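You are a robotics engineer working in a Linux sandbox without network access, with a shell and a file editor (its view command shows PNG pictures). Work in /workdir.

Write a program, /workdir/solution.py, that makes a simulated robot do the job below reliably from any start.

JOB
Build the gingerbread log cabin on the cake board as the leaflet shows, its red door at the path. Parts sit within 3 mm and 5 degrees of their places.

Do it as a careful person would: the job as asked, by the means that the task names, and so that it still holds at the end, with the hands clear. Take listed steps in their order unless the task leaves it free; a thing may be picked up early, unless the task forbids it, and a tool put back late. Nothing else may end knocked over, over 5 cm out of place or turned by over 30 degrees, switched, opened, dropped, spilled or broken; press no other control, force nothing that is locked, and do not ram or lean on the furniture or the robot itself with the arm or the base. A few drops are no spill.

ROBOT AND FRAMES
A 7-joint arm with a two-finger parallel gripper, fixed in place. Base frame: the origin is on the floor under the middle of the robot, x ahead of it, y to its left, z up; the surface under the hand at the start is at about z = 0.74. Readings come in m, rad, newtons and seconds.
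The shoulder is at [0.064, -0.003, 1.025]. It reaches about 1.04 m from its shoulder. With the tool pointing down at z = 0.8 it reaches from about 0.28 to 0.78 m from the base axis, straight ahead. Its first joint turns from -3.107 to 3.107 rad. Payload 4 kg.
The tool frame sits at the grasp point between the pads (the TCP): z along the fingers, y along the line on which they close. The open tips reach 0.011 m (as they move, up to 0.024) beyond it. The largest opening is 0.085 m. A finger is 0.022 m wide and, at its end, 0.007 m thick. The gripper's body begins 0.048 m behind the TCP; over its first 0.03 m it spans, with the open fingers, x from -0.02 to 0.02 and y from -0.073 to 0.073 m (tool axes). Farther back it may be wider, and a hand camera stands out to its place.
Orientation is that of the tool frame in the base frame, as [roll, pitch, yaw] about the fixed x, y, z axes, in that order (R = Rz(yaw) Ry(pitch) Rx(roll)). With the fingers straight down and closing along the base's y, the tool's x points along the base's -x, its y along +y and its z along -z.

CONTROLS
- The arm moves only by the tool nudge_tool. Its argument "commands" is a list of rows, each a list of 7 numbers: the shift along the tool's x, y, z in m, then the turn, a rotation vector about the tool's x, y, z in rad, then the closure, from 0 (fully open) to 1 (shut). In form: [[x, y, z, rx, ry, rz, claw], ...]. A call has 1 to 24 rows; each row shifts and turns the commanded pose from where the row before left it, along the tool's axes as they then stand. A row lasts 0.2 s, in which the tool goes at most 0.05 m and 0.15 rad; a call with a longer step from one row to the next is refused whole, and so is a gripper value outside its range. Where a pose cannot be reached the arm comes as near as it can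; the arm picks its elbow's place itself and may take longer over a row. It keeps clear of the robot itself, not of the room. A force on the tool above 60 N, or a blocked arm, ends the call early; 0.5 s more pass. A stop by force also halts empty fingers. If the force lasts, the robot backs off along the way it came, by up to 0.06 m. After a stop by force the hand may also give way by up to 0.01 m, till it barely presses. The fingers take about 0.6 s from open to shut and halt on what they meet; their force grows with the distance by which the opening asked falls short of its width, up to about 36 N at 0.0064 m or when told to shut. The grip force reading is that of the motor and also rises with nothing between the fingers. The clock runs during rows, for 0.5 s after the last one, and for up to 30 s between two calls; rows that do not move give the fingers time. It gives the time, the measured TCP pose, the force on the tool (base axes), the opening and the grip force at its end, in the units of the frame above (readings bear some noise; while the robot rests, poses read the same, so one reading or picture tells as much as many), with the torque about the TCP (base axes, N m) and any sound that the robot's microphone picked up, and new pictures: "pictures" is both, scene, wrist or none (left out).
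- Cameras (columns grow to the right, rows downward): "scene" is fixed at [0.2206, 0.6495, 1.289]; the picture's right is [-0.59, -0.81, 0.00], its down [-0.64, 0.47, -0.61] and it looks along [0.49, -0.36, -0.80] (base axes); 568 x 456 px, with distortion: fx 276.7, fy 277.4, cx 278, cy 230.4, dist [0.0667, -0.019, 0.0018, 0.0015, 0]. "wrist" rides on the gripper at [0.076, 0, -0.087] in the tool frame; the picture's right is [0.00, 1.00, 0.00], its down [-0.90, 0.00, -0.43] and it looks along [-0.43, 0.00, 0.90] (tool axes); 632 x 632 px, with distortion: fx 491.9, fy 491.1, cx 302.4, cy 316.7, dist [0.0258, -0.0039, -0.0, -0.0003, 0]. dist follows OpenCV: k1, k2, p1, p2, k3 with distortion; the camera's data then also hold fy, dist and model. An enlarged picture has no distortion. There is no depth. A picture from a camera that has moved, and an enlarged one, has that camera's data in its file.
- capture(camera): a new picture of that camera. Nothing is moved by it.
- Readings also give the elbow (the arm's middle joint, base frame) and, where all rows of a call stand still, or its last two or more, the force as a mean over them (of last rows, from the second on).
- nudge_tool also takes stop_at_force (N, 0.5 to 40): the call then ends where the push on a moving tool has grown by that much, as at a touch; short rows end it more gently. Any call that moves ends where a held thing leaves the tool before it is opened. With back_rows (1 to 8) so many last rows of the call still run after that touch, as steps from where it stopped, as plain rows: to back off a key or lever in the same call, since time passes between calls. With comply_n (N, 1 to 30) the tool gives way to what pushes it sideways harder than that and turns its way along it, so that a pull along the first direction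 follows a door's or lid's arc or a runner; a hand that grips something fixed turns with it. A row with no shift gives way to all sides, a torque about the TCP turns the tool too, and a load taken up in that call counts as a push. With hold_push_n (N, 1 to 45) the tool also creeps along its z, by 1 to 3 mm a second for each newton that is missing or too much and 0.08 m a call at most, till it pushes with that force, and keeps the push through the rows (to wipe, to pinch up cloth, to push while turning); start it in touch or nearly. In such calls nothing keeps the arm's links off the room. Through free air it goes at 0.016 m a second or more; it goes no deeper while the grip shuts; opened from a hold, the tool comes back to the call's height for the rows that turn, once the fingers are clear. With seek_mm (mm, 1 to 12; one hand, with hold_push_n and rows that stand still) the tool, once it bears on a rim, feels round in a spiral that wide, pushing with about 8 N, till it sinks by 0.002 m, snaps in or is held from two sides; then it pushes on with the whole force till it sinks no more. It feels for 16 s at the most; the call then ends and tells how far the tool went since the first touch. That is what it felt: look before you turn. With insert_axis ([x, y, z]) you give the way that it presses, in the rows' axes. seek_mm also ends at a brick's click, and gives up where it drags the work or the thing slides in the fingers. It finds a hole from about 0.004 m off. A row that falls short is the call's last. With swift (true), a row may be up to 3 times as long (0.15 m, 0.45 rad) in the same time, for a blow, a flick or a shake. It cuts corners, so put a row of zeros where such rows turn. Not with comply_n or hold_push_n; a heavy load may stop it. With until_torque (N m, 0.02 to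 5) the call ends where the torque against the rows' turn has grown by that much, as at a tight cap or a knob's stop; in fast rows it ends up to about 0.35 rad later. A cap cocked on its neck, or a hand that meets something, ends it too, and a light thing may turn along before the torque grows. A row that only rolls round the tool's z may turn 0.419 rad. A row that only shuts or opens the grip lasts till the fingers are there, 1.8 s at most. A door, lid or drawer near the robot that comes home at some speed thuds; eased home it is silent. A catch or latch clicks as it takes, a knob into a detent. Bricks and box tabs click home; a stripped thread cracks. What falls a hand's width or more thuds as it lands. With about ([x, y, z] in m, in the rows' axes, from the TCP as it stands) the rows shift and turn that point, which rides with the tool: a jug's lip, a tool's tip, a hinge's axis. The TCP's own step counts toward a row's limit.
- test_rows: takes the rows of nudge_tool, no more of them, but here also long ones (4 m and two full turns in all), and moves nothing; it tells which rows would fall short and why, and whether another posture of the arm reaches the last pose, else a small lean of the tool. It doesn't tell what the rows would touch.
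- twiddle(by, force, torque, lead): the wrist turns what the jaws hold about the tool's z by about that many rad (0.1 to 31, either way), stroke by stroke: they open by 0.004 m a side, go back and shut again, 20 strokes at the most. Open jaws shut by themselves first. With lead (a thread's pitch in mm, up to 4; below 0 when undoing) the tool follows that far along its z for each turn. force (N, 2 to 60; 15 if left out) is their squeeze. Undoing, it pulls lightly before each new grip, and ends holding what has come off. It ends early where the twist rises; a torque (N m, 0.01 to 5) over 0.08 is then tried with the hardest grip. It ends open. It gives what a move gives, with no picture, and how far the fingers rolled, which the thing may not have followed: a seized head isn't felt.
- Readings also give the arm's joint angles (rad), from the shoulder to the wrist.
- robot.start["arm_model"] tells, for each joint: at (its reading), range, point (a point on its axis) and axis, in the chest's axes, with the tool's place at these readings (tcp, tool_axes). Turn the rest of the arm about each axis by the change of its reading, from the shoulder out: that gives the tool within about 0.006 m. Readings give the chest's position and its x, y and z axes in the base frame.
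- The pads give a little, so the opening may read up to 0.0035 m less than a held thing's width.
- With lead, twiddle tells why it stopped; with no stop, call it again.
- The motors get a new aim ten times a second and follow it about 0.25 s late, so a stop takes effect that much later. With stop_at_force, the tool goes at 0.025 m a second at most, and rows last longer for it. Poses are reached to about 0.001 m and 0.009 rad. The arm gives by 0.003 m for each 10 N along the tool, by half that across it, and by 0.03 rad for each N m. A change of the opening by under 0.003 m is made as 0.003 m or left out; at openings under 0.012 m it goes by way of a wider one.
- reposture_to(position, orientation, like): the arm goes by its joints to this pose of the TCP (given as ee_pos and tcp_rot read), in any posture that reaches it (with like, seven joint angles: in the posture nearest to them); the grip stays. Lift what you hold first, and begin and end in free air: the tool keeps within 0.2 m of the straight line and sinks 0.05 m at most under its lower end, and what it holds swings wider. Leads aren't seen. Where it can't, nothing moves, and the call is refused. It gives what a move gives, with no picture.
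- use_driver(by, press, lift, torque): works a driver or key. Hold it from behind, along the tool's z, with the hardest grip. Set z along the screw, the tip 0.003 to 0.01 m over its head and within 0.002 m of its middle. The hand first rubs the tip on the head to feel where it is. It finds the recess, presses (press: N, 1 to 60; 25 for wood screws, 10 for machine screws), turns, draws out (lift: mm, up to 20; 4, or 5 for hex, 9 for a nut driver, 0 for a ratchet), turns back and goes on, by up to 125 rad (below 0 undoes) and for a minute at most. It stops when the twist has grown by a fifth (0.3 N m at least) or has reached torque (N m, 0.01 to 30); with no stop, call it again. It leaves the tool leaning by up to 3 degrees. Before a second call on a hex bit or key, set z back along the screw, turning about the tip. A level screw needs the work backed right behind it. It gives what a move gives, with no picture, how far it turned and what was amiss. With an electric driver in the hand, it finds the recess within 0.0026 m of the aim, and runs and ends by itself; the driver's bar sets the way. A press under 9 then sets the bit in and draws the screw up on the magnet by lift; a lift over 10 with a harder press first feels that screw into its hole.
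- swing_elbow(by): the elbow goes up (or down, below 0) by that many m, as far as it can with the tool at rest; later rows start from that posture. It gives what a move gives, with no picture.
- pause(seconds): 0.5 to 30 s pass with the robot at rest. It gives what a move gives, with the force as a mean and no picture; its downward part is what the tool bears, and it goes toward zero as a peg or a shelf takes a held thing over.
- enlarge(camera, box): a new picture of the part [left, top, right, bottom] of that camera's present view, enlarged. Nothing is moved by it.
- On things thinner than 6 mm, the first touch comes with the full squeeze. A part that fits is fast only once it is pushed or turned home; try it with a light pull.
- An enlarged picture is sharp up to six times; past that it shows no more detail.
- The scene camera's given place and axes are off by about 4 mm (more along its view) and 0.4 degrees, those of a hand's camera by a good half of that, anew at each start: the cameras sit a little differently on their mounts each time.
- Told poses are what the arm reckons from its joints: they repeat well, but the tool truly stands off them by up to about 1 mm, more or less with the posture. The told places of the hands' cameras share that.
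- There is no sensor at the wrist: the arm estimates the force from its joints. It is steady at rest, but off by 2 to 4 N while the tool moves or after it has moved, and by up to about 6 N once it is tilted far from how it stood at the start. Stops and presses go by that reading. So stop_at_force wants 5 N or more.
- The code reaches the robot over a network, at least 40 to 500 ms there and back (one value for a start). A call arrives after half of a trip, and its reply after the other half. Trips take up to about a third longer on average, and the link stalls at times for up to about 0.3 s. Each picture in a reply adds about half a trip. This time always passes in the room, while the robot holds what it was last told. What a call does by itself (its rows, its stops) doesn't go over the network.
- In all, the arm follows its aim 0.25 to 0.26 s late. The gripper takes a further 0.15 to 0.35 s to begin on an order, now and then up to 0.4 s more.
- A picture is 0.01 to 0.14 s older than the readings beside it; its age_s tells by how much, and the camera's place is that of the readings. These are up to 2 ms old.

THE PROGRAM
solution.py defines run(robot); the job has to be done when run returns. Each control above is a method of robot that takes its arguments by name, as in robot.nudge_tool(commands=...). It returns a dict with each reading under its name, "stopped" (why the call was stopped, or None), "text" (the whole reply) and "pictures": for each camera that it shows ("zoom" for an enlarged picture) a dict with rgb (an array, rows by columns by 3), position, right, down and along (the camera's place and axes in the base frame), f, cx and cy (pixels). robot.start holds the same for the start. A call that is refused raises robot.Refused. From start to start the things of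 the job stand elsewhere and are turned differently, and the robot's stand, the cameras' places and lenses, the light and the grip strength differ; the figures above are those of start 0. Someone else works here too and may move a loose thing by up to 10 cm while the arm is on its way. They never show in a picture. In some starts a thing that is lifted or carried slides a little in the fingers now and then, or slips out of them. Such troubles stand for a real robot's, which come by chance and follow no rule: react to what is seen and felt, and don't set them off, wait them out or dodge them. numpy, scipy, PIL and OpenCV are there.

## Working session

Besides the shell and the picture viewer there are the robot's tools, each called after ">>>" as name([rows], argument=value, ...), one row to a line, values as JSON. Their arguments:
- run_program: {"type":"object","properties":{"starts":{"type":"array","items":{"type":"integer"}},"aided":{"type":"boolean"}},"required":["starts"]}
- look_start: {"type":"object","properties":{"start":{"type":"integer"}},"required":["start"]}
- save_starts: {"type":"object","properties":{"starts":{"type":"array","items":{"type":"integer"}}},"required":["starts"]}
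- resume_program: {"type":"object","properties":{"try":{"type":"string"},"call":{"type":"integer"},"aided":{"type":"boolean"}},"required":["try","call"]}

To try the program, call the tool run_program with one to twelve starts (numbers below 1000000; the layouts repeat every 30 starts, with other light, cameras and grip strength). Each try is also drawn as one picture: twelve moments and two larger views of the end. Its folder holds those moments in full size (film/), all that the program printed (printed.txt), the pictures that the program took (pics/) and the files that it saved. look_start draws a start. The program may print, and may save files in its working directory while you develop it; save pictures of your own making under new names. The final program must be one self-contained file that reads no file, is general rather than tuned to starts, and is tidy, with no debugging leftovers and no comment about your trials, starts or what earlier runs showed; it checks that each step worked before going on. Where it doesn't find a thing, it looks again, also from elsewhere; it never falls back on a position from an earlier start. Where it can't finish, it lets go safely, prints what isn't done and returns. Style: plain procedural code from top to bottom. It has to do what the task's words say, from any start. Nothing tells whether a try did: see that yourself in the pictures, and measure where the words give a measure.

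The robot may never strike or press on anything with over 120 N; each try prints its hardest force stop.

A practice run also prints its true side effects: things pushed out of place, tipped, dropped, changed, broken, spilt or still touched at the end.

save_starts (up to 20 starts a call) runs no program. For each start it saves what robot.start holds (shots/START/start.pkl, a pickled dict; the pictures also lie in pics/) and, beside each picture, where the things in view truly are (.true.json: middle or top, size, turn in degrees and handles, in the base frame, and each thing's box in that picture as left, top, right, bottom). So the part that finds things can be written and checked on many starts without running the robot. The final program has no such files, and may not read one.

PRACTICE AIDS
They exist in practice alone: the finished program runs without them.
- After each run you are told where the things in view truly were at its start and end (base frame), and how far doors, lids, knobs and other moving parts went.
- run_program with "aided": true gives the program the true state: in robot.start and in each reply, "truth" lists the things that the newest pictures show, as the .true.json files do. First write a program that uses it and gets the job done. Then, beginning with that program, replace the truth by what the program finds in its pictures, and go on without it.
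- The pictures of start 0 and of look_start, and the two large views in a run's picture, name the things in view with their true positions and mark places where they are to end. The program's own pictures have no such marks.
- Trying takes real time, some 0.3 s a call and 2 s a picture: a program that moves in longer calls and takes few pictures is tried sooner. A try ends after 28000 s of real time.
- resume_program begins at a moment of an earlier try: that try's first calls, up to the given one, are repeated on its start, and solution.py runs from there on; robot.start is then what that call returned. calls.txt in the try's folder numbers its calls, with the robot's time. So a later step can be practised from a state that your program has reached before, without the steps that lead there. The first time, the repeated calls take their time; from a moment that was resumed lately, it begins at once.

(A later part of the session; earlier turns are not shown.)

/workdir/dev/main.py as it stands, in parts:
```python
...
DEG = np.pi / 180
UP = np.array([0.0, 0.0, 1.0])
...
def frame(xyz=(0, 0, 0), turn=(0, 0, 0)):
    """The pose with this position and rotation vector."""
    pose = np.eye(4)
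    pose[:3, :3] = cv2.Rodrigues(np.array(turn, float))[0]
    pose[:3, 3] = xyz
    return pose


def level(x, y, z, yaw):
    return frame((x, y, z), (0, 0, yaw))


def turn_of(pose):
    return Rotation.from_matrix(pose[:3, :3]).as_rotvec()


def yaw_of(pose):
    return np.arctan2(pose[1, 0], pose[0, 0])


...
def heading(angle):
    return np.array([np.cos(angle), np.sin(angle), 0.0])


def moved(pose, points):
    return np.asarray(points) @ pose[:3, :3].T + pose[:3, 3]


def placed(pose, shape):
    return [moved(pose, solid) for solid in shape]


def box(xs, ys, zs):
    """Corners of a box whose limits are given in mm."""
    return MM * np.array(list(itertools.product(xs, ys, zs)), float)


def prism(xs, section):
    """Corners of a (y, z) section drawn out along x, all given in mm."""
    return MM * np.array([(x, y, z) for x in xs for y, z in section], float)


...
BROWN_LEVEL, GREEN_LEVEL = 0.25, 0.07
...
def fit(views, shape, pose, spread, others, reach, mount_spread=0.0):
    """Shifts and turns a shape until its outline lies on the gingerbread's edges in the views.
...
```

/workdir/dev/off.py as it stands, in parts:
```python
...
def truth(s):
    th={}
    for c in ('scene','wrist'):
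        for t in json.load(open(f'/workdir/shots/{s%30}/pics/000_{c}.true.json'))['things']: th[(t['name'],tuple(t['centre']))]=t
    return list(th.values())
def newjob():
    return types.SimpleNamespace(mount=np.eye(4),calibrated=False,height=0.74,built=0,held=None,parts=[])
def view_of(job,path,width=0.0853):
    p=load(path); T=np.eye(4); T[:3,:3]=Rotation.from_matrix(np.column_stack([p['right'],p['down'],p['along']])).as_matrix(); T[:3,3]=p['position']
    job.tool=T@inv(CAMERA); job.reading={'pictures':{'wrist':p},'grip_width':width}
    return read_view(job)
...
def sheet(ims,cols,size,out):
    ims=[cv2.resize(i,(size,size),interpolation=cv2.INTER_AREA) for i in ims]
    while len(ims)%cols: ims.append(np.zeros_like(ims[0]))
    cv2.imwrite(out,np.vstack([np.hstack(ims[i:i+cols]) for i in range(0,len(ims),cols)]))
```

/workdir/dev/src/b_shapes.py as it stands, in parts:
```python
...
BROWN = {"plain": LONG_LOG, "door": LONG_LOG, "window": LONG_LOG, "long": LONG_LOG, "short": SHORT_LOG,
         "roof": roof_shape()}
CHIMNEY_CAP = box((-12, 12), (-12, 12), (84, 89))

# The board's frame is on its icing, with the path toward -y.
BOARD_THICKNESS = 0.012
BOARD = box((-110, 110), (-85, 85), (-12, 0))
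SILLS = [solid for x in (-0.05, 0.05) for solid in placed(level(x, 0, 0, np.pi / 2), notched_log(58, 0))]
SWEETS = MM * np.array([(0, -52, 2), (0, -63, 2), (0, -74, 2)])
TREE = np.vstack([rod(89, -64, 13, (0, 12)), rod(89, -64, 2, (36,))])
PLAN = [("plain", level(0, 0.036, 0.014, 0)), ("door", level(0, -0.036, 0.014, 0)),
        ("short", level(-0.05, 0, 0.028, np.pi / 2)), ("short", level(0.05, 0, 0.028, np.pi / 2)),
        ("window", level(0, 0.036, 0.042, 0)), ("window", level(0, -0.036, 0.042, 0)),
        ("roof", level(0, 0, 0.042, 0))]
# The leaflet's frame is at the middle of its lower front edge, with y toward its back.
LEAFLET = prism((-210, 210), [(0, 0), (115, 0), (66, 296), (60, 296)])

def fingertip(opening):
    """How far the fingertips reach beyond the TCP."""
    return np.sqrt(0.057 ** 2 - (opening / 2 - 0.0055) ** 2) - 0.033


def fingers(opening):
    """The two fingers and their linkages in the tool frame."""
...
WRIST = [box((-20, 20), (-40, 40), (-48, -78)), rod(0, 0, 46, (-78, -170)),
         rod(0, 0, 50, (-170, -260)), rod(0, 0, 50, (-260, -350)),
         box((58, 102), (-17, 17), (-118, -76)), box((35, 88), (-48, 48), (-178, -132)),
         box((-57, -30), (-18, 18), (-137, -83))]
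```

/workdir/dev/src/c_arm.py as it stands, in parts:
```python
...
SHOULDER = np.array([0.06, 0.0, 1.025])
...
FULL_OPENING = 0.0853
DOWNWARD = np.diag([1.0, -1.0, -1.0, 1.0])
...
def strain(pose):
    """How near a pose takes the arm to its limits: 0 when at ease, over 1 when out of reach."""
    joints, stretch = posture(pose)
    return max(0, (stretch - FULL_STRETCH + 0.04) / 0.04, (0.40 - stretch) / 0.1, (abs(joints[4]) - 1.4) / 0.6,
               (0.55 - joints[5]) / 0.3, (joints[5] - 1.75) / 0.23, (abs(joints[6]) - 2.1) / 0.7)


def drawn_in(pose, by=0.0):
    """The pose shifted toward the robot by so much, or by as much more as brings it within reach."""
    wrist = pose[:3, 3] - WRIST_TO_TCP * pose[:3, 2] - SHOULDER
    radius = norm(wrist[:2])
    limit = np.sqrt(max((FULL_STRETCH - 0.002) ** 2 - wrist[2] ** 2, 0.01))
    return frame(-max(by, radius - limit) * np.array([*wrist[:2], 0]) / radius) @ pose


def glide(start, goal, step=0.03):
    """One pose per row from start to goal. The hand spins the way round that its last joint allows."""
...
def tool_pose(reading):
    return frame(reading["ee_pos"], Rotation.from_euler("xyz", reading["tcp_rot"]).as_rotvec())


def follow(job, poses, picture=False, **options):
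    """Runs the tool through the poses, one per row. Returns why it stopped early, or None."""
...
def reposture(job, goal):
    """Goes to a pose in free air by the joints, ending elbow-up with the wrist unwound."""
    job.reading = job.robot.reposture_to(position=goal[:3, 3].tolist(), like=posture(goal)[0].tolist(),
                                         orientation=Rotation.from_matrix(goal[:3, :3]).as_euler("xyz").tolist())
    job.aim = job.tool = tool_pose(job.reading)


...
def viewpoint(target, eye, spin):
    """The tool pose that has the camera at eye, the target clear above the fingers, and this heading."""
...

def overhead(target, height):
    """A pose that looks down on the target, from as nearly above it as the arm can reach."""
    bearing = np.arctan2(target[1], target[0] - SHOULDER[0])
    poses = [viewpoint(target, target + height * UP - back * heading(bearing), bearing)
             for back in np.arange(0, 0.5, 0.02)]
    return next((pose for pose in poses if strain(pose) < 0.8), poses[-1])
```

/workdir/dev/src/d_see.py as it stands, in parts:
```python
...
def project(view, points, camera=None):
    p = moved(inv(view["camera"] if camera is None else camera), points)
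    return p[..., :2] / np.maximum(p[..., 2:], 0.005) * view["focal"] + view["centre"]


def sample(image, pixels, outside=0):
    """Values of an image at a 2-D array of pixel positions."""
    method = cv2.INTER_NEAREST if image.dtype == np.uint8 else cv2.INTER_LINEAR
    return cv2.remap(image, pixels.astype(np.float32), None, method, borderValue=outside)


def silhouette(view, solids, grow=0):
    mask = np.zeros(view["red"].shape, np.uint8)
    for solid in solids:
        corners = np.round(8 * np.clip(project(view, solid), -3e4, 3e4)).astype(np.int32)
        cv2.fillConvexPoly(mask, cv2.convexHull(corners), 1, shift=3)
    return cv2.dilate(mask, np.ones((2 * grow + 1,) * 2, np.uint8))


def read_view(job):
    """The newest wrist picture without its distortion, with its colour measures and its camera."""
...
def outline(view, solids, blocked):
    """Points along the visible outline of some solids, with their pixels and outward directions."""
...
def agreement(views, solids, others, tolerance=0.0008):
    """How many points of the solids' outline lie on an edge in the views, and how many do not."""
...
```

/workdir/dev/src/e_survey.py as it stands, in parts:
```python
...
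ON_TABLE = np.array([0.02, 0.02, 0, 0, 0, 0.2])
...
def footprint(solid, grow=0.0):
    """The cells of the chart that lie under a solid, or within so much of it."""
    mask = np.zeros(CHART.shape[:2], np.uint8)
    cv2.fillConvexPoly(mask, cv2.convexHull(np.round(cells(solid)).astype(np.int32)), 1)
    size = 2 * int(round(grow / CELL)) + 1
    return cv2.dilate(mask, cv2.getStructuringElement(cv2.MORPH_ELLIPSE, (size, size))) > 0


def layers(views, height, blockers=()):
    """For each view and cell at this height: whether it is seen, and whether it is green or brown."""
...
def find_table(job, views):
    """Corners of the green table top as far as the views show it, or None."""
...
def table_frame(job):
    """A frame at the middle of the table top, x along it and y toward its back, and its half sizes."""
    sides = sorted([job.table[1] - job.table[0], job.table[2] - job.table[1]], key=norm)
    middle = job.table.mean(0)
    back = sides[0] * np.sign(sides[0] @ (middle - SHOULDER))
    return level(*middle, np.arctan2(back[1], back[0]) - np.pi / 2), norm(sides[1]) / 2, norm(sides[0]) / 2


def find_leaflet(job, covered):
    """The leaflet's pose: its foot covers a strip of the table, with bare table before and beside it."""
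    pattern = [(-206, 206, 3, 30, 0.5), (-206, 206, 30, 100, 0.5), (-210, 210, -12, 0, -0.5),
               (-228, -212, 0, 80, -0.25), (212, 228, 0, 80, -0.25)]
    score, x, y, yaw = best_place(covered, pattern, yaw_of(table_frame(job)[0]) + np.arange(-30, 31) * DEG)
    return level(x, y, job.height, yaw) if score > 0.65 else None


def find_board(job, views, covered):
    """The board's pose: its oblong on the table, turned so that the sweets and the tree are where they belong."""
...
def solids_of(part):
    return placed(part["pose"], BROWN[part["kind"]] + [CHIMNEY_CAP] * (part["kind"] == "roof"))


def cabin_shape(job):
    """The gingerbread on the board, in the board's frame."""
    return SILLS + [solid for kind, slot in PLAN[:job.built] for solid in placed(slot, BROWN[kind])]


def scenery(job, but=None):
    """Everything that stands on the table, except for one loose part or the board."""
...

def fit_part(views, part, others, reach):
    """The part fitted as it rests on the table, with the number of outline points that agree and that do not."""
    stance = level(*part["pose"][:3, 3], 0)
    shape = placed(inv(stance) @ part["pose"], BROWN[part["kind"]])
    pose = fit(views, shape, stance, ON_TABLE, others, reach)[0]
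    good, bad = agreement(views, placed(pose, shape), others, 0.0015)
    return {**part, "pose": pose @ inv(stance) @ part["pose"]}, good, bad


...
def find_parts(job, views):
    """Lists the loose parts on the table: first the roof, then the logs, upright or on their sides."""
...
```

View /workdir/dev/a.png

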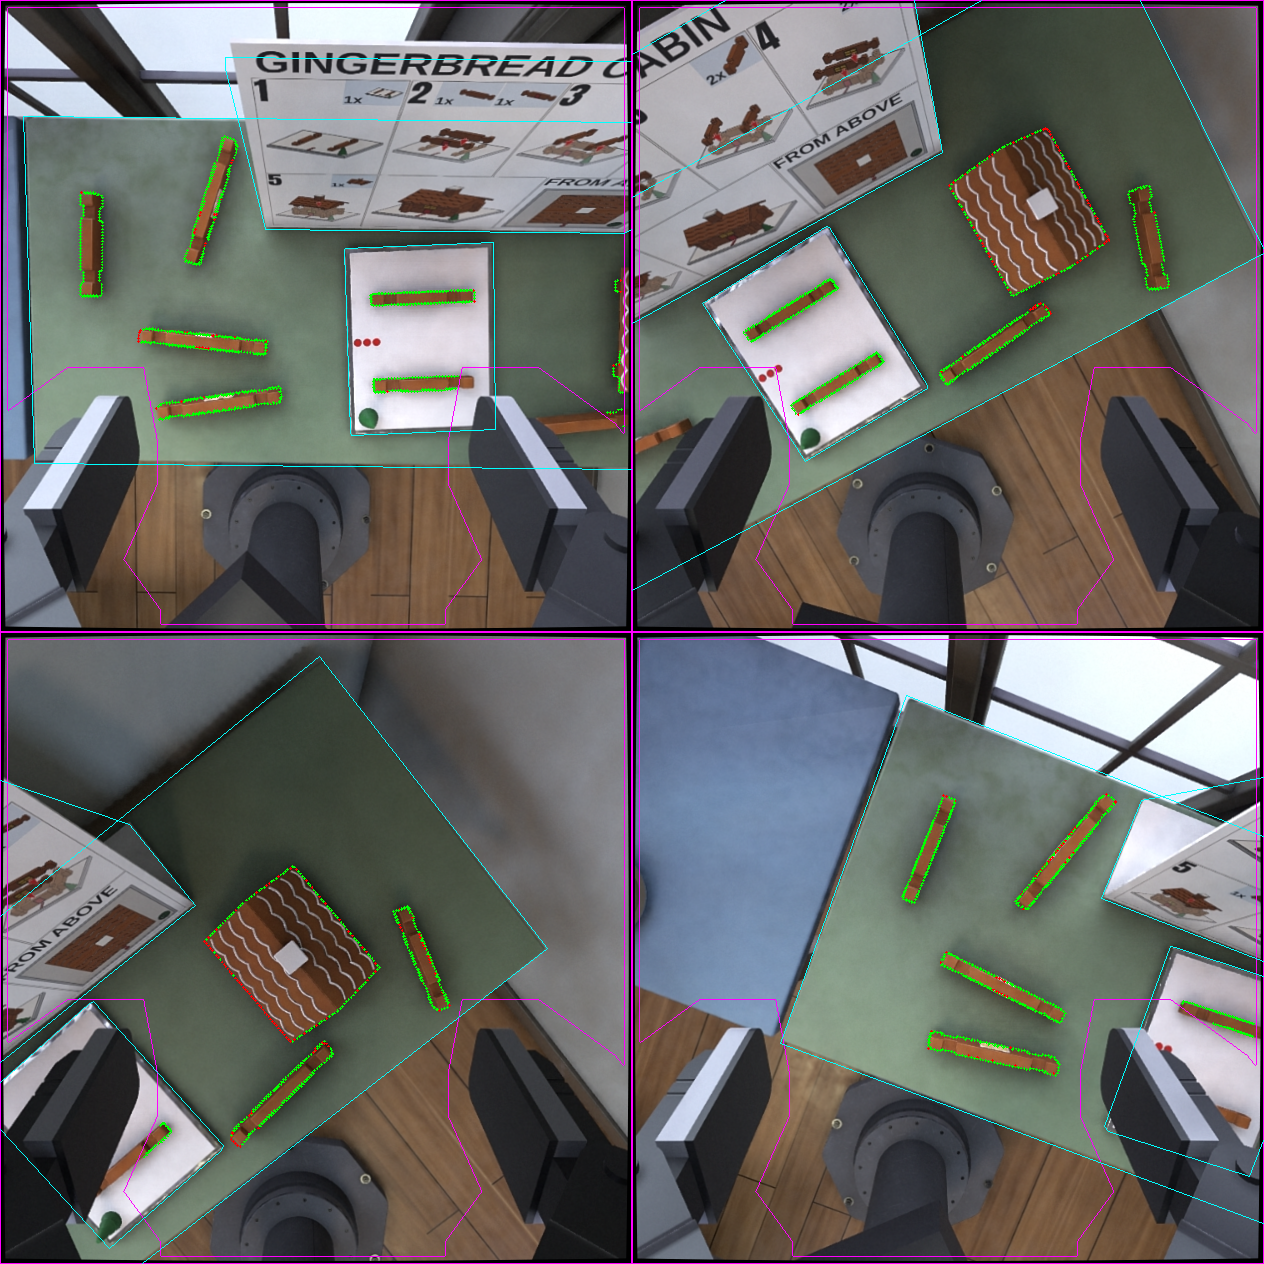

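```bash
cd /workdir; python3 - <<'E'
p='dev/src/b_shapes.py'; s=open(p).read()
s=s.replace("(66, 296), (60, 296)]","(80, 296), (60, 296)]")
s=s.replace('''CHIMNEY_CAP = box((-12, 12), (-12, 12), (84, 89))
''','''CHIMNEY_CAP = box((-12, 12), (-12, 12), (84, 89))
BULK = {kind: [box((-72, 72), (-6.5, 6.5), (-14, 14))] for kind in ("plain", "door", "window", "long")}
BULK["short"] = [box((-58, 58), (-6.5, 6.5), (-14, 14))]
BULK["roof"] = [prism((-72, 72), [(-63, 16), (-63, 21), (0, 61), (63, 21), (63, 16)]),
                box((-57, 57), (-58, 58), (0, 17)), box((-12, 12), (-12, 12), (53, 89))]
''')
open(p,'w').write(s)
p='dev/src/c_arm.py'; s=open(p).read()
s=s[:s.index('def overhead')]
open(p,'w').write(s)
E
cat > dev/src/f_route.py <<'E'
# ---------------------------------------------------------------- finding a clear way

def cloud(solids):
    """Points spread over the edges and diagonals of the solids' faces."""
    points = []
    for solid in solids:
        edges = {tuple(sorted(pair)) for face in ConvexHull(solid).simplices for pair in itertools.combinations(face, 2)}
        points += [np.linspace(solid[a], solid[b], 2 + int(norm(solid[a] - solid[b]) / 0.011)) for a, b in edges]
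    return 0.002 * np.unique(np.round(np.vstack(points) / 0.002), axis=0)


WRIST_CLOUD = cloud(WRIST)


def hand_cloud(opening):
    return np.vstack([cloud(fingers(opening)), WRIST_CLOUD])


def obstacles(job, but=()):
    """The bounding planes and the box round each thing on the table, except for some loose parts."""
    solids = [moved(job.leaflet, LEAFLET)] if job.leaflet is not None else []
    if job.board is not None:
        solids += placed(job.board, [BOARD, TREE] + [box((x - 6.5, x + 6.5), (-58, 58), (0, 14)) for x in (-50, 50)])
        solids += [solid for kind, slot in PLAN[:job.built] for solid in placed(job.board @ slot, BULK[kind])]
    solids += [solid for part in job.parts if not any(part is other for other in but)
               for solid in placed(part["pose"], BULK[part["kind"]])]
    return [(np.unique(ConvexHull(solid).equations.round(6), axis=0), solid.min(0), solid.max(0)) for solid in solids]


def clearance(points, poses, things):
    """The least distance of the points, carried through the poses, from the things; at most 0.03."""
    points = np.vstack([moved(pose, points) for pose in poses])
    least = 0.03
    for planes, low, high in things:
        near = points[points[:, 2] < high[2] + least]
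        near = near[np.all((near > low - least) & (near < high + least), axis=1)]
        least = np.min(np.max(near @ planes[:, :3].T + planes[:, 3], axis=1), initial=least)
    return least


def overhang(job, points, poses):
    """How far the points get beyond the ends or the back of the table, where walls may stand."""
    table, half_length, half_depth = table_frame(job)
    points = np.vstack([moved(inv(table) @ pose, points[::7]) for pose in poses])
    return max(0, np.abs(points[:, 0]).max() - half_length, points[:, 1].max() - half_depth)


def raised(pose, by):
    return drawn_in(frame(by * UP) @ pose)


def route(job, goal):
    """Poses that lead to the goal clear of everything, as low and direct as may be; None if there are none."""
    points, things = hand_cloud(job.opening), obstacles(job)
    if job.held is not None:
        points = np.vstack([points, cloud(placed(job.held["grip"], BULK[job.held["kind"]]))])
    ends = [job.aim, goal]
    margin = min(0.014, clearance(points, ends, things) - 0.002)
    beyond = overhang(job, points, ends) + 0.015
    most_strain = max(1, *map(strain, ends)) + 0.05
    table, _, half_depth = table_frame(job)
    # A carried part stays over the table and low, in case it slips; an empty hand passes above any part.
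    room = [moved(inv(table), pose[:3, 3])[1] + half_depth - 0.05 if job.held is not None else 1 for pose in ends]
    heights = [0.0, 0.11, 0.14, 0.17, 0.21, 0.27, 0.35, 0.42] if job.held is not None else [0.13, 0.18, 0.25, 0.35, 0.42]
    forward = [0.0, 0.04, 0.09, 0.15]
    for height, *shifts in sorted(itertools.product(heights, forward, forward), key=lambda c: 3 * c[0] + c[1] + c[2]):
        lifted = [raised(pose, max(0, job.height + height - pose[2, 3])) for pose in ends]
        inner = [drawn_in(frame(-np.clip(most, 0, shift) * table[:3, 1]) @ pose)
                 for pose, shift, most in zip(lifted, shifts, room)]
        stops = [job.aim, lifted[0], inner[0], inner[1], lifted[1], goal]
        legs = [glide(a, b, 0.025) for a, b in zip(stops, stops[1:]) if not np.allclose(a, b, atol=1e-4)] or [[goal]]
        poses = [pose for leg in legs for pose in [drawn_in(p) for p in leg[:-1]] + leg[-1:]]
        if (max(map(strain, poses)) <= most_strain and overhang(job, points, poses) <= beyond
                and clearance(points, poses, things) >= margin):
            return poses
    return None


def move(job, poses, picture=False, **options):
    """Follows the poses, which must go through; returns the view at their end if asked."""
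    stopped = follow(job, poses, picture, **options)
    if stopped:
        raise RuntimeError(f"a move ended early: {stopped}")
    return read_view(job) if picture else None


def travel(job, goal, picture=False):
    poses = route(job, goal)
    if poses is None:
        raise RuntimeError("there is no clear way for the hand")
    return move(job, poses, picture)


def look(job, options):
    """The view from the first of these poses that the hand can safely get to, or None."""
    points, things = hand_cloud(job.opening), obstacles(job)
    for pose in options:
        if strain(pose) < 0.95 and clearance(points, [pose], things) > 0.015 and overhang(job, points, [pose]) < 0.01:
            poses = route(job, pose)
            if poses is not None:
                return move(job, poses, True)
    return None


E
cat > dev/src/g_look.py <<'E'
# ---------------------------------------------------------------- looking over the table

def overhead(target, height):
    """A pose that looks down on the target from the robot's side, as steeply as the arm can reach."""
    bearing = np.arctan2(target[1], target[0] - SHOULDER[0])
    poses = [viewpoint(target, target + height * UP - back * heading(bearing), bearing)
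             for back in np.arange(0.08, 0.5, 0.01)]
    return next((pose for pose in poses if strain(pose) < 0.7), poses[-1])


def sweep_table(job, height):
    """Views from above along the whole table, going only where the table has already been seen."""
    if job.table is None:
        move(job, [raised(job.aim, rise) for rise in np.linspace(0, max(0, job.height + 0.42 - job.aim[2, 3]), 10)])
        for bearing in (30, 55, 5):
            spot = 0.68 * heading(bearing * DEG) + job.height * UP
            reposture(job, overhead(spot, height))
            views = [move(job, [job.aim], True)]
            job.table = find_table(job, views)
            if job.table is not None:
                break
        else:
            raise RuntimeError("the table is not in sight")
    else:
        spot = table_frame(job)[0][:3, 3]
        views = [travel(job, overhead(spot, height), True)]
    visited = [spot]
    while len(views) < 7:
        table, half_length, _ = table_frame(job)
        spots = moved(table, [(x, -0.03, 0) for x in np.linspace(-1, 1, 9) * max(half_length - 0.17, 0)])
        gaps = [min(norm(spot - other) for other in visited) for spot in spots]
        if max(gaps) < 0.13:
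            break
        visited.append(spots[np.argmax(gaps)])
        views.append(move(job, glide(job.aim, overhead(visited[-1], height), 0.04), True))
        if not job.calibrated:
            job.table = find_table(job, views)
    return views


def study_cabin(job):
    """Looks at the board from three sides and aslant, to fix its place and the camera's true seat on the hand."""
    middle = moved(job.board, (0, 0, 0.007 * job.built + 0.01))
    bearing = np.arctan2(middle[1], middle[0] - SHOULDER[0])
    views = []
    for spin, side, slant in ((-95, -95, 22), (0, 0, 20), (0, 180, 22), (95, 95, 22)):
        eye = middle + 0.25 * (np.cos(slant * DEG) * UP + np.sin(slant * DEG) * heading(bearing + side * DEG))
        views.append(look(job, [viewpoint(middle, eye - back * heading(bearing), bearing + spin * DEG)
                                for back in np.arange(0, 0.13, 0.02)]))
    views = [view for view in views if view is not None]
    if len(views) < 2:
        raise RuntimeError("the hand cannot get to look at the board")
    others = scenery(job, job.board)
    job.board, correction = fit(views, cabin_shape(job), job.board, [0.01, 0.01, 0.002, 0, 0, 0.05], others,
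                                0.012, 0.0005 if job.calibrated else 0.003)
    job.mount = job.mount @ correction
    for view in views:
        view["camera"] = view["told"] @ job.mount
    good, bad = agreement(views, placed(job.board, cabin_shape(job)), others)
    if good < 2 * bad + 100:
        raise RuntimeError("what stands on the board is not as planned")
    job.height, job.calibrated = job.board[2, 3] - BOARD_THICKNESS, True
    return views


def icing_patch(job, view, log):
    """Pixels in the middle of the log's face that is toward the camera, or None if the view does not show it."""
    eye = moved(inv(log["pose"]), view["camera"][:3, 3])
    if abs(eye[1]) < max(0.3 * norm(eye), 1.1 * norm(eye) ** 2):
        return None
    patch = box(np.linspace(-6, 6, 9), [7 * np.sign(eye[1])], np.linspace(-5, 4, 7))
    pixels = project(view, moved(log["pose"], patch))[None]
    return None if sample(view["hidden"] | silhouette(view, scenery(job, log), 1), pixels, 1).any() else pixels


def read_icing(job, view):
    """Tells the long logs in a view apart by their faces: a red door, a yellow window or nothing."""
    for log in job.parts:
        pixels = icing_patch(job, view, log) if log["kind"] == "long" else None
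        if pixels is not None:
            red, green = sample(view["red"], pixels), sample(view["green"], pixels)
            if np.mean((red > 0.75) & (green < -0.12)) > 0.5:
                log["kind"] = "door"
            elif np.mean((red > -0.03) & (red < 0.32) & (green > 0.1)) > 0.3:
                log["kind"] = "window"
            elif np.mean((red > 0.3) & (red < 0.75) & (np.abs(green) < 0.15)) > 0.9:
                log["kind"] = "plain"


def identify_logs(job, views):
    """Looks at the side of each long log whose face has not been seen yet."""
    for view in views:
        read_icing(job, view)
    for log in sorted(job.parts, key=lambda part: -part["pose"][1, 3]):
        middle = log["pose"][:3, 3]
        bearing = np.arctan2(middle[1], middle[0] - SHOULDER[0])
        for slant, distance in ((33, 0.27), (25, 0.24), (45, 0.32)):
            if log["kind"] != "long":
                break
            eyes = [moved(log["pose"], distance * np.array([0, side * np.sin(slant * DEG), 0]))
                    + distance * np.cos(slant * DEG) * UP for side in (-1, 1)]
            poses = [viewpoint(middle, eye, bearing + spin * DEG) for eye in eyes for spin in (0, -45, 45, -90, 90)]
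            view = look(job, sorted(poses, key=lambda pose: strain(pose) + pose[2, 2]))
            if view is not None:
                refit_parts(job, view)
                read_icing(job, view)


def refit_parts(job, view):
    """Corrects the places of the loose parts that a view shows well."""
    for part in job.parts:
        others = scenery(job, part)
        if len(outline(view, placed(part["pose"], BROWN[part["kind"]]), silhouette(view, others))[0]) > 100:
            fitted, good, bad = fit_part([view], part, others, 0.004, 0.1)
            if good > 3 * bad:
                part.update(fitted)


def changes(job, view):
    """The area in m2 of the table where the view shows gingerbread that is not known, or lacks what is."""
    known = scenery(job)
    brown = (view["red"] > BROWN_LEVEL + 0.05).astype(np.uint8)
    table = cv2.erode(silhouette(view, [job.table]), np.ones((15, 15), np.uint8)) & (1 - view["hidden"])
    scale = view["focal"][0] / (view["camera"][2, 3] - job.height)
    size = int(0.004 * scale) + 1
    strange = brown & table & (1 - silhouette(view, known, size))
    parts = silhouette(view, [solid for part in job.parts for solid in solids_of(part)])
    lacking = (cv2.erode(parts, np.ones((2 * size + 1,) * 2, np.uint8)) & table & (view["red"] < -0.03)
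               & (view["green"] > GREEN_LEVEL))
    return cv2.morphologyEx(strange | lacking, cv2.MORPH_OPEN, np.ones((size, size), np.uint8)).sum() / scale ** 2


def survey(job, height):
    """Finds the table, the leaflet, the board and the loose parts afresh."""
    job.opening = FULL_OPENING
    views = sweep_table(job, height)
    covered = footprint(job.table) & ~layers(views, job.height)[1].any(0)
    leaflet = find_leaflet(job, covered)
    if leaflet is None:
        raise RuntimeError("the leaflet is not in sight")
    job.leaflet = leaflet
    board = find_board(job, views, covered)
    if board is None:
        raise RuntimeError("the cake board is not in sight")
    job.board, job.parts = board, []
    job.board = fit(views, cabin_shape(job), job.board, ON_TABLE, scenery(job, job.board), 0.012)[0]
    close_views = study_cabin(job)
    for view in views:
        view["camera"] = view["told"] @ job.mount
    find_parts(job, views)
    identify_logs(job, close_views)


E
python3 - <<'E'
p='/workdir/dev/src/e_survey.py'; s=open(p).read()
s=s.replace("def fit_part(views, part, others, reach):","def fit_part(views, part, others, reach, looseness=1.0):").replace("stance, ON_TABLE, others, reach)[0]","stance, looseness * ON_TABLE, others, reach)[0]")
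open(p,'w').write(s)
E
cat > dev/src/h_handle.py <<'E'
# ---------------------------------------------------------------- planning a grip

HALF_TURN = frame(turn=(0, 0, np.pi))
SQUEEZE = 0.004
HOVER = 0.09


def grip_width(kind):
    return 0.023 if kind == "roof" else 0.013


def grips(kind):
    """Ways to take a part, as (cost, tool pose in the part's frame on closing, the same once it is held, opening).

    A log is held by its faces and the roof by its chimney. Leaning about the line between the pads costs little.
    A log that is otherwise out of reach is taken with the pads askew, and turns into them as they close.
    """
    tip = fingertip(grip_width(kind))
    lowest, best_pitch = (0.063, 25) if kind == "roof" else (-0.008, 0)
    skews = [(0, 0)] if kind == "roof" else itertools.product((0, -8, 8, -16, 16, -24, 24, -30, 30), (0, -15, 15, -30, 30))
    sides = (0, 90, 180, 270) if kind == "roof" else (0, 180)
    for (roll, slew), side, pitch in itertools.product(skews, sides, range(-25, 61, 5)):
        lean = frame(turn=(0, 0, side * DEG)) @ frame(turn=(0, -pitch * DEG, 0)) @ DOWNWARD @ frame((0, 0, -tip))
        height = lowest + 0.011 * abs(np.sin(pitch * DEG))
        askew = frame((0, 0, height + 0.012 * abs(np.sin(roll * DEG))), (roll * DEG, 0, slew * DEG))
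        cost = abs(pitch - best_pitch) / (40 if pitch > 0 else 15) + 0.5 * (side % 180 > 0)
        cost += (2 + abs(roll) / 8 + abs(slew) / 12) * bool(roll or slew)
        opening = grip_width(kind) + 0.016 + 0.02 * (abs(np.sin(roll * DEG)) + abs(np.sin(slew * DEG)))
        yield cost, askew @ lean, frame((0, 0, height)) @ lean, opening


def approach(pose, distance):
    """Poses along the fingers' line, from so far back to the pose itself."""
    return [drawn_in(pose @ frame((0, 0, -back))) for back in np.linspace(distance, 0, 7)[:-1]] + [pose]


def trouble_at(job, poses, points, things):
    """A cost for taking the hand through these poses; infinite if it cannot go there."""
    effort = max(map(strain, poses))
    if effort > 1:
        return np.inf
    gap = clearance(points, poses, things)
    if gap < 0.003 or moved(poses[-1], points)[:, 2].min() < job.height + 0.002:
        return np.inf
    return effort ** 2 + 100 * max(0, 0.012 - gap) + 60 * overhang(job, points, poses)


def best_placing(job, kind, grip, goals, things, points):
    """The cost and pose of the best of the goals for a part held so, turned either way and tipped if need be."""
    best = (np.inf, None)
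    for goal, turn, tip in itertools.product(goals, (np.eye(4), HALF_TURN), (0, -1.5, 1.5, -3, 3)):
        pose = goal @ turn @ frame(turn=(tip * DEG, 0, 0))
        tool = pose @ inv(grip)
        if abs(tip) < best[0] and strain(tool) <= 1 and (kind != "roof" or abs(tip) < 2):
            cost = abs(tip) + trouble_at(job, [raised(tool, 0.04), raised(tool, 0.02), tool], points, things)
            best = min(best, (cost, pose), key=lambda option: option[0])
    return best


def best_grip(job, part, goals, ignoring=()):
    """The best way to take a part so that it can be put at one of the goals, or None."""
    kind, things = part["kind"], obstacles(job, [part, *ignoring])
    hands, placings = {}, {}
    holding = hand_cloud(grip_width(kind) + 0.012)
    best = {"cost": np.inf}
    for cost, closing, held, opening in sorted(grips(kind), key=lambda grip: grip[0]):
        tool = part["pose"] @ closing
        if cost >= best["cost"] or strain(tool) > 1:
            continue
        if opening not in hands:
            hands[opening] = hand_cloud(opening)
        cost += trouble_at(job, approach(tool, HOVER), hands[opening], things)
        if cost >= best["cost"]:
            continue
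        if held.tobytes() not in placings:
            placings[held.tobytes()] = best_placing(job, kind, inv(held), goals, things, holding)[0]
        cost += placings[held.tobytes()]
        if cost < best["cost"]:
            best = {"cost": cost, "closing": closing, "held": held, "opening": opening}
    return best if np.isfinite(best["cost"]) else None


def free_places(job, part, away_from=None):
    """Some places on the table, near and within easy reach, where the part can stand clear of everything."""
    table, half_length, half_depth = table_frame(job)
    points, things = cloud(BULK[part["kind"]]), obstacles(job, [part])
    rest = 0 if part["kind"] == "roof" else 0.014
    options = []
    for x, y, yaw in itertools.product(np.arange(-half_length, half_length, 0.025),
                                       np.arange(-half_depth, half_depth, 0.025), np.arange(0, 180, 30) * DEG):
        local = level(x, y, 0, yaw)
        if np.all(np.abs(moved(local, np.vstack(BULK[part["kind"]])))[:, :2] < (half_length - 0.03, half_depth - 0.02)):
            pose = level(*moved(table, local[:3, 3])[:2], job.height + rest, yaw_of(table) + yaw)
            radius = norm(pose[:2, 3] - SHOULDER[:2])
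            if 0.42 < radius < 0.71 and (away_from is None or norm(pose[:2, 3] - away_from[:2, 3]) > 0.25):
                options.append((norm(pose[:2, 3] - part["pose"][:2, 3]), pose))
    options.sort(key=lambda option: option[0])
    clear = (pose for _, pose in options if clearance(points, [pose], things) > 0.018)
    return list(itertools.islice(clear, 24))


# ---------------------------------------------------------------- picking and placing

def set_opening(job, opening):
    job.opening = opening
    move(job, [job.aim] * 3)


def check_grip(job):
    """Raises unless the fingers still stand at the held part's width."""
    if abs(job.reading["grip_width"] - job.held["width"]) > 0.002:
        raise RuntimeError(f"the {job.held['kind']} part has left the fingers")


def pick(job, part, way):
    """Takes a part from the table and lifts it, after making sure that it is still where it was seen."""
    job.opening = 0.06
    view = travel(job, approach(part["pose"] @ way["closing"], HOVER)[0], True)
    refit_parts(job, view)
    good, bad = agreement([view], placed(part["pose"], BROWN[part["kind"]]), scenery(job, part), 0.0015)
    if good < 1.5 * bad + 40 or changes(job, view) > 2e-4:
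        raise RuntimeError(f"things round the {part['kind']} part are not where they were")
    poses = approach(part["pose"] @ way["closing"], HOVER)
    if clearance(hand_cloud(way["opening"]), poses, obstacles(job, [part])) < 0.001:
        raise RuntimeError(f"there is no room for the fingers at the {part['kind']} part")
    job.opening = way["opening"]
    move(job, glide(job.aim, poses[0]) + [poses[0]] * 3 + poses[1:4])
    view = move(job, poses[4:], True, stop_at_force=10)
    fitted, good, bad = fit_part([view], part, scenery(job, part), 0.004, 0.1)
    if good < 1.5 * bad + 40:
        raise RuntimeError(f"the {part['kind']} part is not between the fingers")
    width = grip_width(part["kind"])
    set_opening(job, width - SQUEEZE)
    if not -0.003 < job.reading["grip_width"] - width < 0.004:
        raise RuntimeError(f"the fingers have not closed on the {part['kind']} part")
    grip = inv(job.tool) @ fitted["pose"] @ way["closing"] @ inv(way["held"])
    job.held = {"kind": part["kind"], "grip": grip, "width": job.reading["grip_width"], "from": fitted["pose"]}
    job.parts = [other for other in job.parts if other is not part]
    move(job, [raised(job.aim, rise) for rise in (0.002, 0.006, 0.012, 0.02, 0.03, 0.042)])
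    check_grip(job)


def measure_grip(job, view):
    """Finds how the held part sits in the fingers, which let it slide and pivot in their plane only."""
    held = job.held
    pads = view["tool"] @ frame((0, 0, 0.012))
    shape = placed(inv(pads) @ view["tool"] @ held["grip"], BROWN[held["kind"]])
    others = scenery(job, held) + placed(view["tool"] @ held["grip"], [CHIMNEY_CAP] * (held["kind"] == "roof"))
    best = None
    for shift, pivot in sorted(itertools.product((0, -0.012, 0.012), (0, -12, 12, -25, 25)), key=lambda s: 1000 * abs(s[0]) + abs(s[1])):
        pose = fit([view], shape, pads @ frame((shift, 0, 0), (0, pivot * DEG, 0)),
                   [0.005, 0.002, 0.003, 0.02, 0.08, 0.02], others, 0.008)[0]
        good, bad = agreement([view], placed(pose, shape), others, 0.0005)
        if best is None or good - bad > best[0] - best[1]:
            best = (good, bad, pose)
        if good > 6 * bad + 40:
            break
    good, bad, pose = best
    if good < 2 * bad + 40:
        raise RuntimeError(f"the {held['kind']} part cannot be made out in the fingers")
    held["grip"] = inv(view["tool"]) @ pose @ inv(pads) @ view["tool"] @ held["grip"]


def placing(job, goals):
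    """The pose that the held part is to take, out of those goals."""
    held = job.held
    pose = best_placing(job, held["kind"], held["grip"], goals, obstacles(job), hand_cloud(held["width"] + 0.012))[1]
    if pose is None:
        raise RuntimeError(f"the {held['kind']} part cannot be put down as it is held")
    return pose


def lower(job, tool, start, end):
    """Lowers the hand gently between two heights above a pose; returns how far above it the hand then stands."""
    heights = np.linspace(start, end, int((start - end) / 0.002) + 2)[1:]
    follow(job, [raised(tool, height) for height in heights] + [raised(tool, end)], stop_at_force=7)
    check_grip(job)
    return job.tool[2, 3] - tool[2, 3]


def release(job):
    """Opens the fingers a little and draws them clear."""
    set_opening(job, job.held["width"] + 0.012)
    job.held = None
    move(job, [raised(job.aim, rise) for rise in (0.004, 0.012, 0.022, 0.034)])


def set_down(job, places):
    """Stands the held part on the table at one of these places."""
    tool = placing(job, places) @ inv(job.held["grip"])
    measure_grip(job, travel(job, raised(tool, 0.042), True))
    pose = placing(job, places)
    tool = pose @ inv(job.held["grip"])
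    travel(job, raised(tool, 0.042))
    move(job, glide(job.aim, raised(tool, 0.008), 0.012))
    lower(job, tool, 0.008, -0.001)
    part = {"kind": job.held["kind"], "pose": level(*pose[:3, 3], yaw_of(pose))}
    release(job)
    job.parts.append(part)


def sight_cabin(job, view):
    """Corrects the board's place from a close view, which must show the cabin as planned."""
    others = scenery(job, job.board)
    board = fit([view], cabin_shape(job), job.board, [0.004, 0.004, 0.0007, 0.002, 0.002, 0.02], others, 0.005)[0]
    good, bad = agreement([view], placed(board, cabin_shape(job)), others)
    if good < 2 * bad + 50:
        raise RuntimeError("the cabin does not stand as expected")
    job.board = level(*board[:3, 3], yaw_of(board))
    return board


def seat(job):
    """Lowers the held part into its notches, aiming from a view that shows both it and the cabin."""
    kind, slot = PLAN[job.built]
    for nudge in (0, 0, 0.0015, -0.0015):
        tool = placing(job, [job.board @ slot]) @ inv(job.held["grip"])
        toward_camera = heading(yaw_of(tool))
        aside = (job.board - job.board @ slot)[:3, 3] * (1, 1, 0) - (0.07 if kind == "roof" else 0.012) * toward_camera
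        view = travel(job, raised(frame(aside) @ tool, 0.04), True)
        check_grip(job)
        measure_grip(job, view)
        board = sight_cabin(job, view)
        tool = frame(nudge * toward_camera) @ placing(job, [board @ slot]) @ inv(job.held["grip"])
        move(job, glide(job.aim, raised(tool, 0.032), 0.015) + [raised(tool, 0.024), raised(tool, 0.018)] + [raised(tool, 0.018)] * 2)
        check_grip(job)
        if lower(job, tool, 0.018, 0) < 0.003:
            return
        move(job, [raised(job.aim, rise) for rise in (0.005, 0.012, 0.02, 0.03)])
    raise RuntimeError(f"the {kind} part does not go into its notches")


def build_next(job):
    """Puts the next part of the plan in its place, or moves a part so that this can be done."""
    kind, slot = PLAN[job.built]
    candidates = [part for part in job.parts if part["kind"] == kind]
    if not candidates:
        raise RuntimeError(f"no {kind} part is in sight")
    ways = [(best_grip(job, part, [job.board @ slot]), part) for part in candidates]
    ways = [(way, part) for way, part in ways if way is not None]
    if ways:
        way, part = min(ways, key=lambda option: option[0]["cost"])
        pick(job, part, way)
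        seat(job)
        release(job)
        job.built += 1
        job.opening = 0.06
        sight_cabin(job, move(job, approach(job.aim, 0.07)[::-1], True))
        return
    for part in candidates:
        places = free_places(job, part)
        way = best_grip(job, part, places)
        if way is not None:
            pick(job, part, way)
            set_down(job, places)
            return
    for part, other in itertools.product(candidates, job.parts):
        if other is not part and best_grip(job, part, free_places(job, part), [other]) is not None:
            places = free_places(job, other, part["pose"])
            way = best_grip(job, other, places)
            if way is not None:
                pick(job, other, way)
                set_down(job, places)
                return
    raise RuntimeError(f"the {kind} part is out of reach")


E
cat > dev/src/i_run.py <<'E'
def run(robot):
    job = types.SimpleNamespace(robot=robot, reading=robot.start, tool=tool_pose(robot.start), aim=tool_pose(robot.start),
                                opening=FULL_OPENING, mount=np.eye(4), calibrated=False, height=0.74, table=None,
                                leaflet=None, board=None, parts=[], held=None, built=0)
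    survey(job, 0.56)
    while job.built < len(PLAN):
        build_next(job)
    print("The cabin is built.")
E
cat > dev/t8.py <<'E'
from off import *
import itertools
# planning on the true layouts
names={'door log':'door','long log':'plain','short log':'short','window log':'window','cabin roof':'roof'}
LEAF={1:(.678,.467,-45),4:(.646,.393,-43),5:(.679,.378,-47),9:(.674,.395,-45)}
TAB={0:(.6145,.3358),1:(.58,.369),2:(.576,.297),4:(.613,.264),5:(.5425,.3285),6:(.544,.262),8:(.6505,.2325),9:(.579,.2987)}
def truejob(s):
    job=newjob(); th=truth(s); job.leaflet=None
    for t in th:
        c=t['centre']; y=t['yaw']*DEG
        if t['name'] in names: job.parts.append({'kind':names[t['name']],'pose':level(c[0],c[1],0.74 if 'roof' in t['name'] else 0.754,y)})
        elif 'board' in t['name']: job.board=level(c[0],c[1],0.752,y)
        else: LEAF[s]=(c[0],c[1],t['yaw'])
    l=LEAF.get(s,(job.board[0,3]+0.125,job.board[1,3]+0.135,-45)); job.leaflet=level(l[0],l[1],.74,l[2]*DEG)@frame((0,-.0575,0))
    c=TAB.get(s,(l[0]-.097,l[1]-.097)); job.table=moved(level(*c,.74,-45*DEG),[(-.49,-.205,0),(.49,-.205,0),(.49,.205,0),(-.49,.205,0)])
    return job
def descr(part,way):
    q=way['closing']@DOWNWARD; h=way['held']; z=(part['pose']@way['closing'])
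    return f"{part['kind']} c{way['cost']:.1f} p{np.degrees(np.arccos(-h[2,2]))*np.sign(h[2,0]+1e-9):.0f}"+(f" SKEW{np.round(turn_of(way['closing']@inv(h))/DEG)}" if norm(turn_of(way['closing']@inv(h)))>.01 else '')
if __name__=='__main__':
  for s in map(int,sys.argv[1:]):
    job=truejob(s); out=[]; t0=time.time()
    def pick(job,part,way):
        out.append(descr(part,way)); job.opening=0.06
        hover=approach(part['pose']@way['closing'],HOVER)[0]
        if route(job,hover) is None: out.append('NOROUTE1')
        job.held={'kind':part['kind'],'grip':inv(way['held']),'width':grip_width(part['kind'])}; job.opening=0.01
        job.parts=[p for p in job.parts if p is not part]; job.aim=raised(part['pose']@way['closing'],0.042)
    def seat(job):
        kind,slot=PLAN[job.built]; pose=placing(job,[job.board@slot]); tool=pose@inv(job.held['grip'])
        aside=(job.board-job.board@slot)[:3,3]*(1,1,0)-(0.07 if kind=='roof' else 0.012)*heading(yaw_of(tool))
        r=route(job,raised(frame(aside)@tool,0.04))
        out[-1]+=' NOROUTE2' if r is None else f" h{max((p@job.held['grip'])[2,3] for p in r)-.74:.2f}"+(' tip' if pose[2,2]<.9999 else '')
        job.aim=raised(tool,0.034)
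    def set_down(job,places):
        pose=placing(job,places); tool=pose@inv(job.held['grip']); r=route(job,raised(tool,0.042))
        out[-1]+=f' MOVED{pose[:2,3].round(2)}'+(' NOROUTE3' if r is None else '')
        job.parts.append({'kind':job.held['kind'],'pose':pose}); job.held=None; job.aim=raised(tool,0.034)
    def release(job): job.held=None
    def move(job,poses,*a): job.aim=poses[-1]
    M.pick,M.seat,M.set_down,M.release,M.move,M.sight_cabin=pick,seat,set_down,release,move,lambda *a:None
    job.aim=overhead(job.board[:3,3],0.4)
    try:
        while job.built<7 and len(out)<14: build_next(job)
    except RuntimeError as e: out.append('FAIL '+str(e))
    print(s,f'{time.time()-t0:.0f}s',' | '.join(out),flush=True)
E
python3 dev/t8.py $(seq 0 19)
```

```text
0 2s plain c0.9 p10 h0.09 | door c0.6 p0 h0.07 | short c0.6 p0 h0.08 | short c2.3 p20 h0.12 | window c0.6 p0 h0.09 | window c0.6 p0 h0.12 | roof c0.0 p25 h0.09
1 2s plain c0.6 p0 h0.09 | door c1.6 p5 h0.07 | short c0.6 p0 h0.08 | short c0.9 p10 h0.09 | window c0.6 p0 h0.09 | window c0.7 p5 h0.12 | roof c0.0 p25 h0.09
2 1s plain c0.6 p0 h0.07 | door c0.6 p0 h0.07 | short c0.6 p0 h0.08 | short c1.0 p10 h0.09 | window c0.6 p0 h0.09 | window c0.6 p0 h0.09 | roof c0.0 p25 h0.09
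3 2s plain c1.4 p25 h0.07 | door c0.6 p0 h0.07 | short c0.7 p5 h0.08 | short c6.1 p45 SKEW[-8.  0.  0.] h0.25 | window c1.5 p25 h0.09 | window c0.6 p0 h0.09 | roof c0.1 p30 h0.09
4 5s plain c0.6 p0 h0.09 | door c0.6 p0 h0.07 | short c0.6 p0 h0.08 | roof c0.0 p25 MOVED[0.32 0.48] | short c5.3 p35 SKEW[-8. -0.  0.] h0.08 | window c0.6 p0 h0.09 | window c1.0 p15 h0.12 | roof c0.0 p25 h0.09
5 1s plain c0.6 p0 h0.07 | door c0.6 p0 h0.07 | short c0.6 p0 h0.08 | short c0.9 p10 h0.09 | window c0.6 p0 h0.09 | window c1.0 p10 h0.12 | roof c0.2 p20 h0.09
6 1s plain c0.6 p0 h0.09 | door c1.4 p0 h0.07 | short c0.8 p5 h0.08 | short c1.1 p15 h0.12 | window c0.6 p0 h0.09 | window c0.6 p0 h0.09 | roof c0.0 p25 h0.09
7 2s plain c0.9 p5 h0.07 | door c0.6 p0 h0.07 | short c0.6 p0 h0.08 | short c5.6 p0 SKEW[24.  0.  0.] h0.10 | window c0.6 p0 h0.09 | window c1.5 p25 h0.09 | roof c2.0 p55 h0.09
8 1s plain c0.6 p0 h0.07 | door c0.6 p0 h0.07 | short c0.6 p0 h0.08 | short c1.2 p20 h0.09 | window c0.6 p0 h0.09 | window c1.0 p15 h0.09 | roof c1.2 p40 h0.09
9 1s plain c0.6 p0 h0.07 | door c0.6 p0 h0.09 | short c0.7 p0 h0.08 | short c0.7 p5 h0.09 | window c0.6 p0 h0.09 | window c2.6 p-15 h0.09 | roof c0.2 p20 h0.09
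10 1s plain c0.9 p0 h0.09 | door c0.6 p0 h0.07 | short c0.6 p0 h0.08 | short c1.0 p10 h0.09 | window c0.6 p0 h0.09 | window c0.6 p0 h0.09 | roof c0.0 p25 h0.09
11 2s plain c0.6 p0 h0.09 | door c0.6 p0 h0.09 | short c0.6 p0 h0.08 | short c3.2 p-25 h0.09 | window c0.6 p0 h0.09 | window c0.7 p0 h0.09 | roof c0.0 p25 h0.09
12 1s plain c0.6 p0 h0.07 | door c0.6 p0 h0.07 | short c1.5 p0 h0.08 | short c2.2 p40 h0.12 | window c0.6 p0 h0.09 | window c0.6 p0 h0.09 | roof c0.0 p25 h0.09
13 2s plain c0.6 p0 h0.07 | door c0.6 p0 h0.09 | short c0.6 p0 h0.08 | short c1.1 p35 MOVED[ 0.67 -0.01] | short c0.7 p0 h0.09 | window c0.8 p0 h0.09 | window c1.4 p25 h0.09 | roof c0.0 p25 h0.09
14 4s plain c0.8 p5 h0.09 | door c7.9 p-15 SKEW[24.  0. -0.] h0.07 | short c0.6 p0 h0.08 | short c3.7 p-25 h0.08 | window c0.6 p0 h0.09 | window c5.4 p0 SKEW[16. -0. -0.] h0.09 | roof c0.0 p25 h0.09
15 2s plain c0.6 p0 h0.07 | door c0.6 p0 h0.07 | short c0.6 p0 h0.08 | short c1.3 p20 h0.12 | window c0.6 p0 h0.09 | window c0.6 p0 h0.09 | roof c0.0 p25 h0.09
16 2s plain c0.6 p0 h0.07 | door c0.6 p0 h0.07 | short c0.6 p0 h0.08 | short c2.2 p35 h0.09 | window c0.6 p0 h0.09 | window c0.6 p0 h0.09 | roof c0.0 p25 h0.09
17 1s plain c0.6 p0 h0.07 | door c0.6 p0 h0.07 | short c0.7 p5 h0.12 | short c0.9 p10 h0.09 | window c0.6 p0 h0.09 | window c0.7 p5 h0.09 | roof c0.0 p25 h0.09
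18 3s plain c1.6 p5 h0.09 | door c0.6 p0 h0.07 | short c0.6 p0 h0.08 | short c9.0 p15 SKEW[ -8.   0. -30.] h0.08 | window c0.6 p0 h0.09 | window c0.6 p0 h0.09 | roof c0.0 p25 h0.09
19 2s plain c0.6 p0 h0.07 | door c0.6 p0 h0.07 | short c0.6 p0 h0.08 | short c1.9 p10 h0.09 | window c0.6 p0 h0.09 | window c1.9 p-5 h0.09 | roof c0.0 p25 h0.09
```

```bash
cd /workdir; cat > dev/t9.py <<'E'
from off import *
ims=[]
for s in (5,1,8):
    job=newjob()
    views=[view_of(job,f[:-4]) for f in sorted(glob.glob(f'/workdir/runs/007_start{s}/pics/00[1-9]_wrist.png'))]
    job.table=find_table(job,views); T,a,b=table_frame(job)
    v=views[2]; im=(255*(v['rgb'][...,::-1]/255)**.6).astype(np.uint8).copy()
    for d,col in ((0,(0,0,255)),(0.05,(0,255,0)),(0.1,(255,0,0))):
        P=project(v,moved(T,[(a+d,-0.8,-0.74),(a+d,0,-0.74)])).round().astype(int); cv2.line(im,tuple(P[0]),tuple(P[1]),col,1)
        P=project(v,moved(T,[(a+d,b+d,-0.3),(a+d,b+d,0.3)])).round().astype(int); cv2.line(im,tuple(P[0]),tuple(P[1]),col,1)
    ims.append(im)
sheet(ims,3,600,'/workdir/dev/a.png')
E
python3 dev/t9.py
```

```text
(no output)
```

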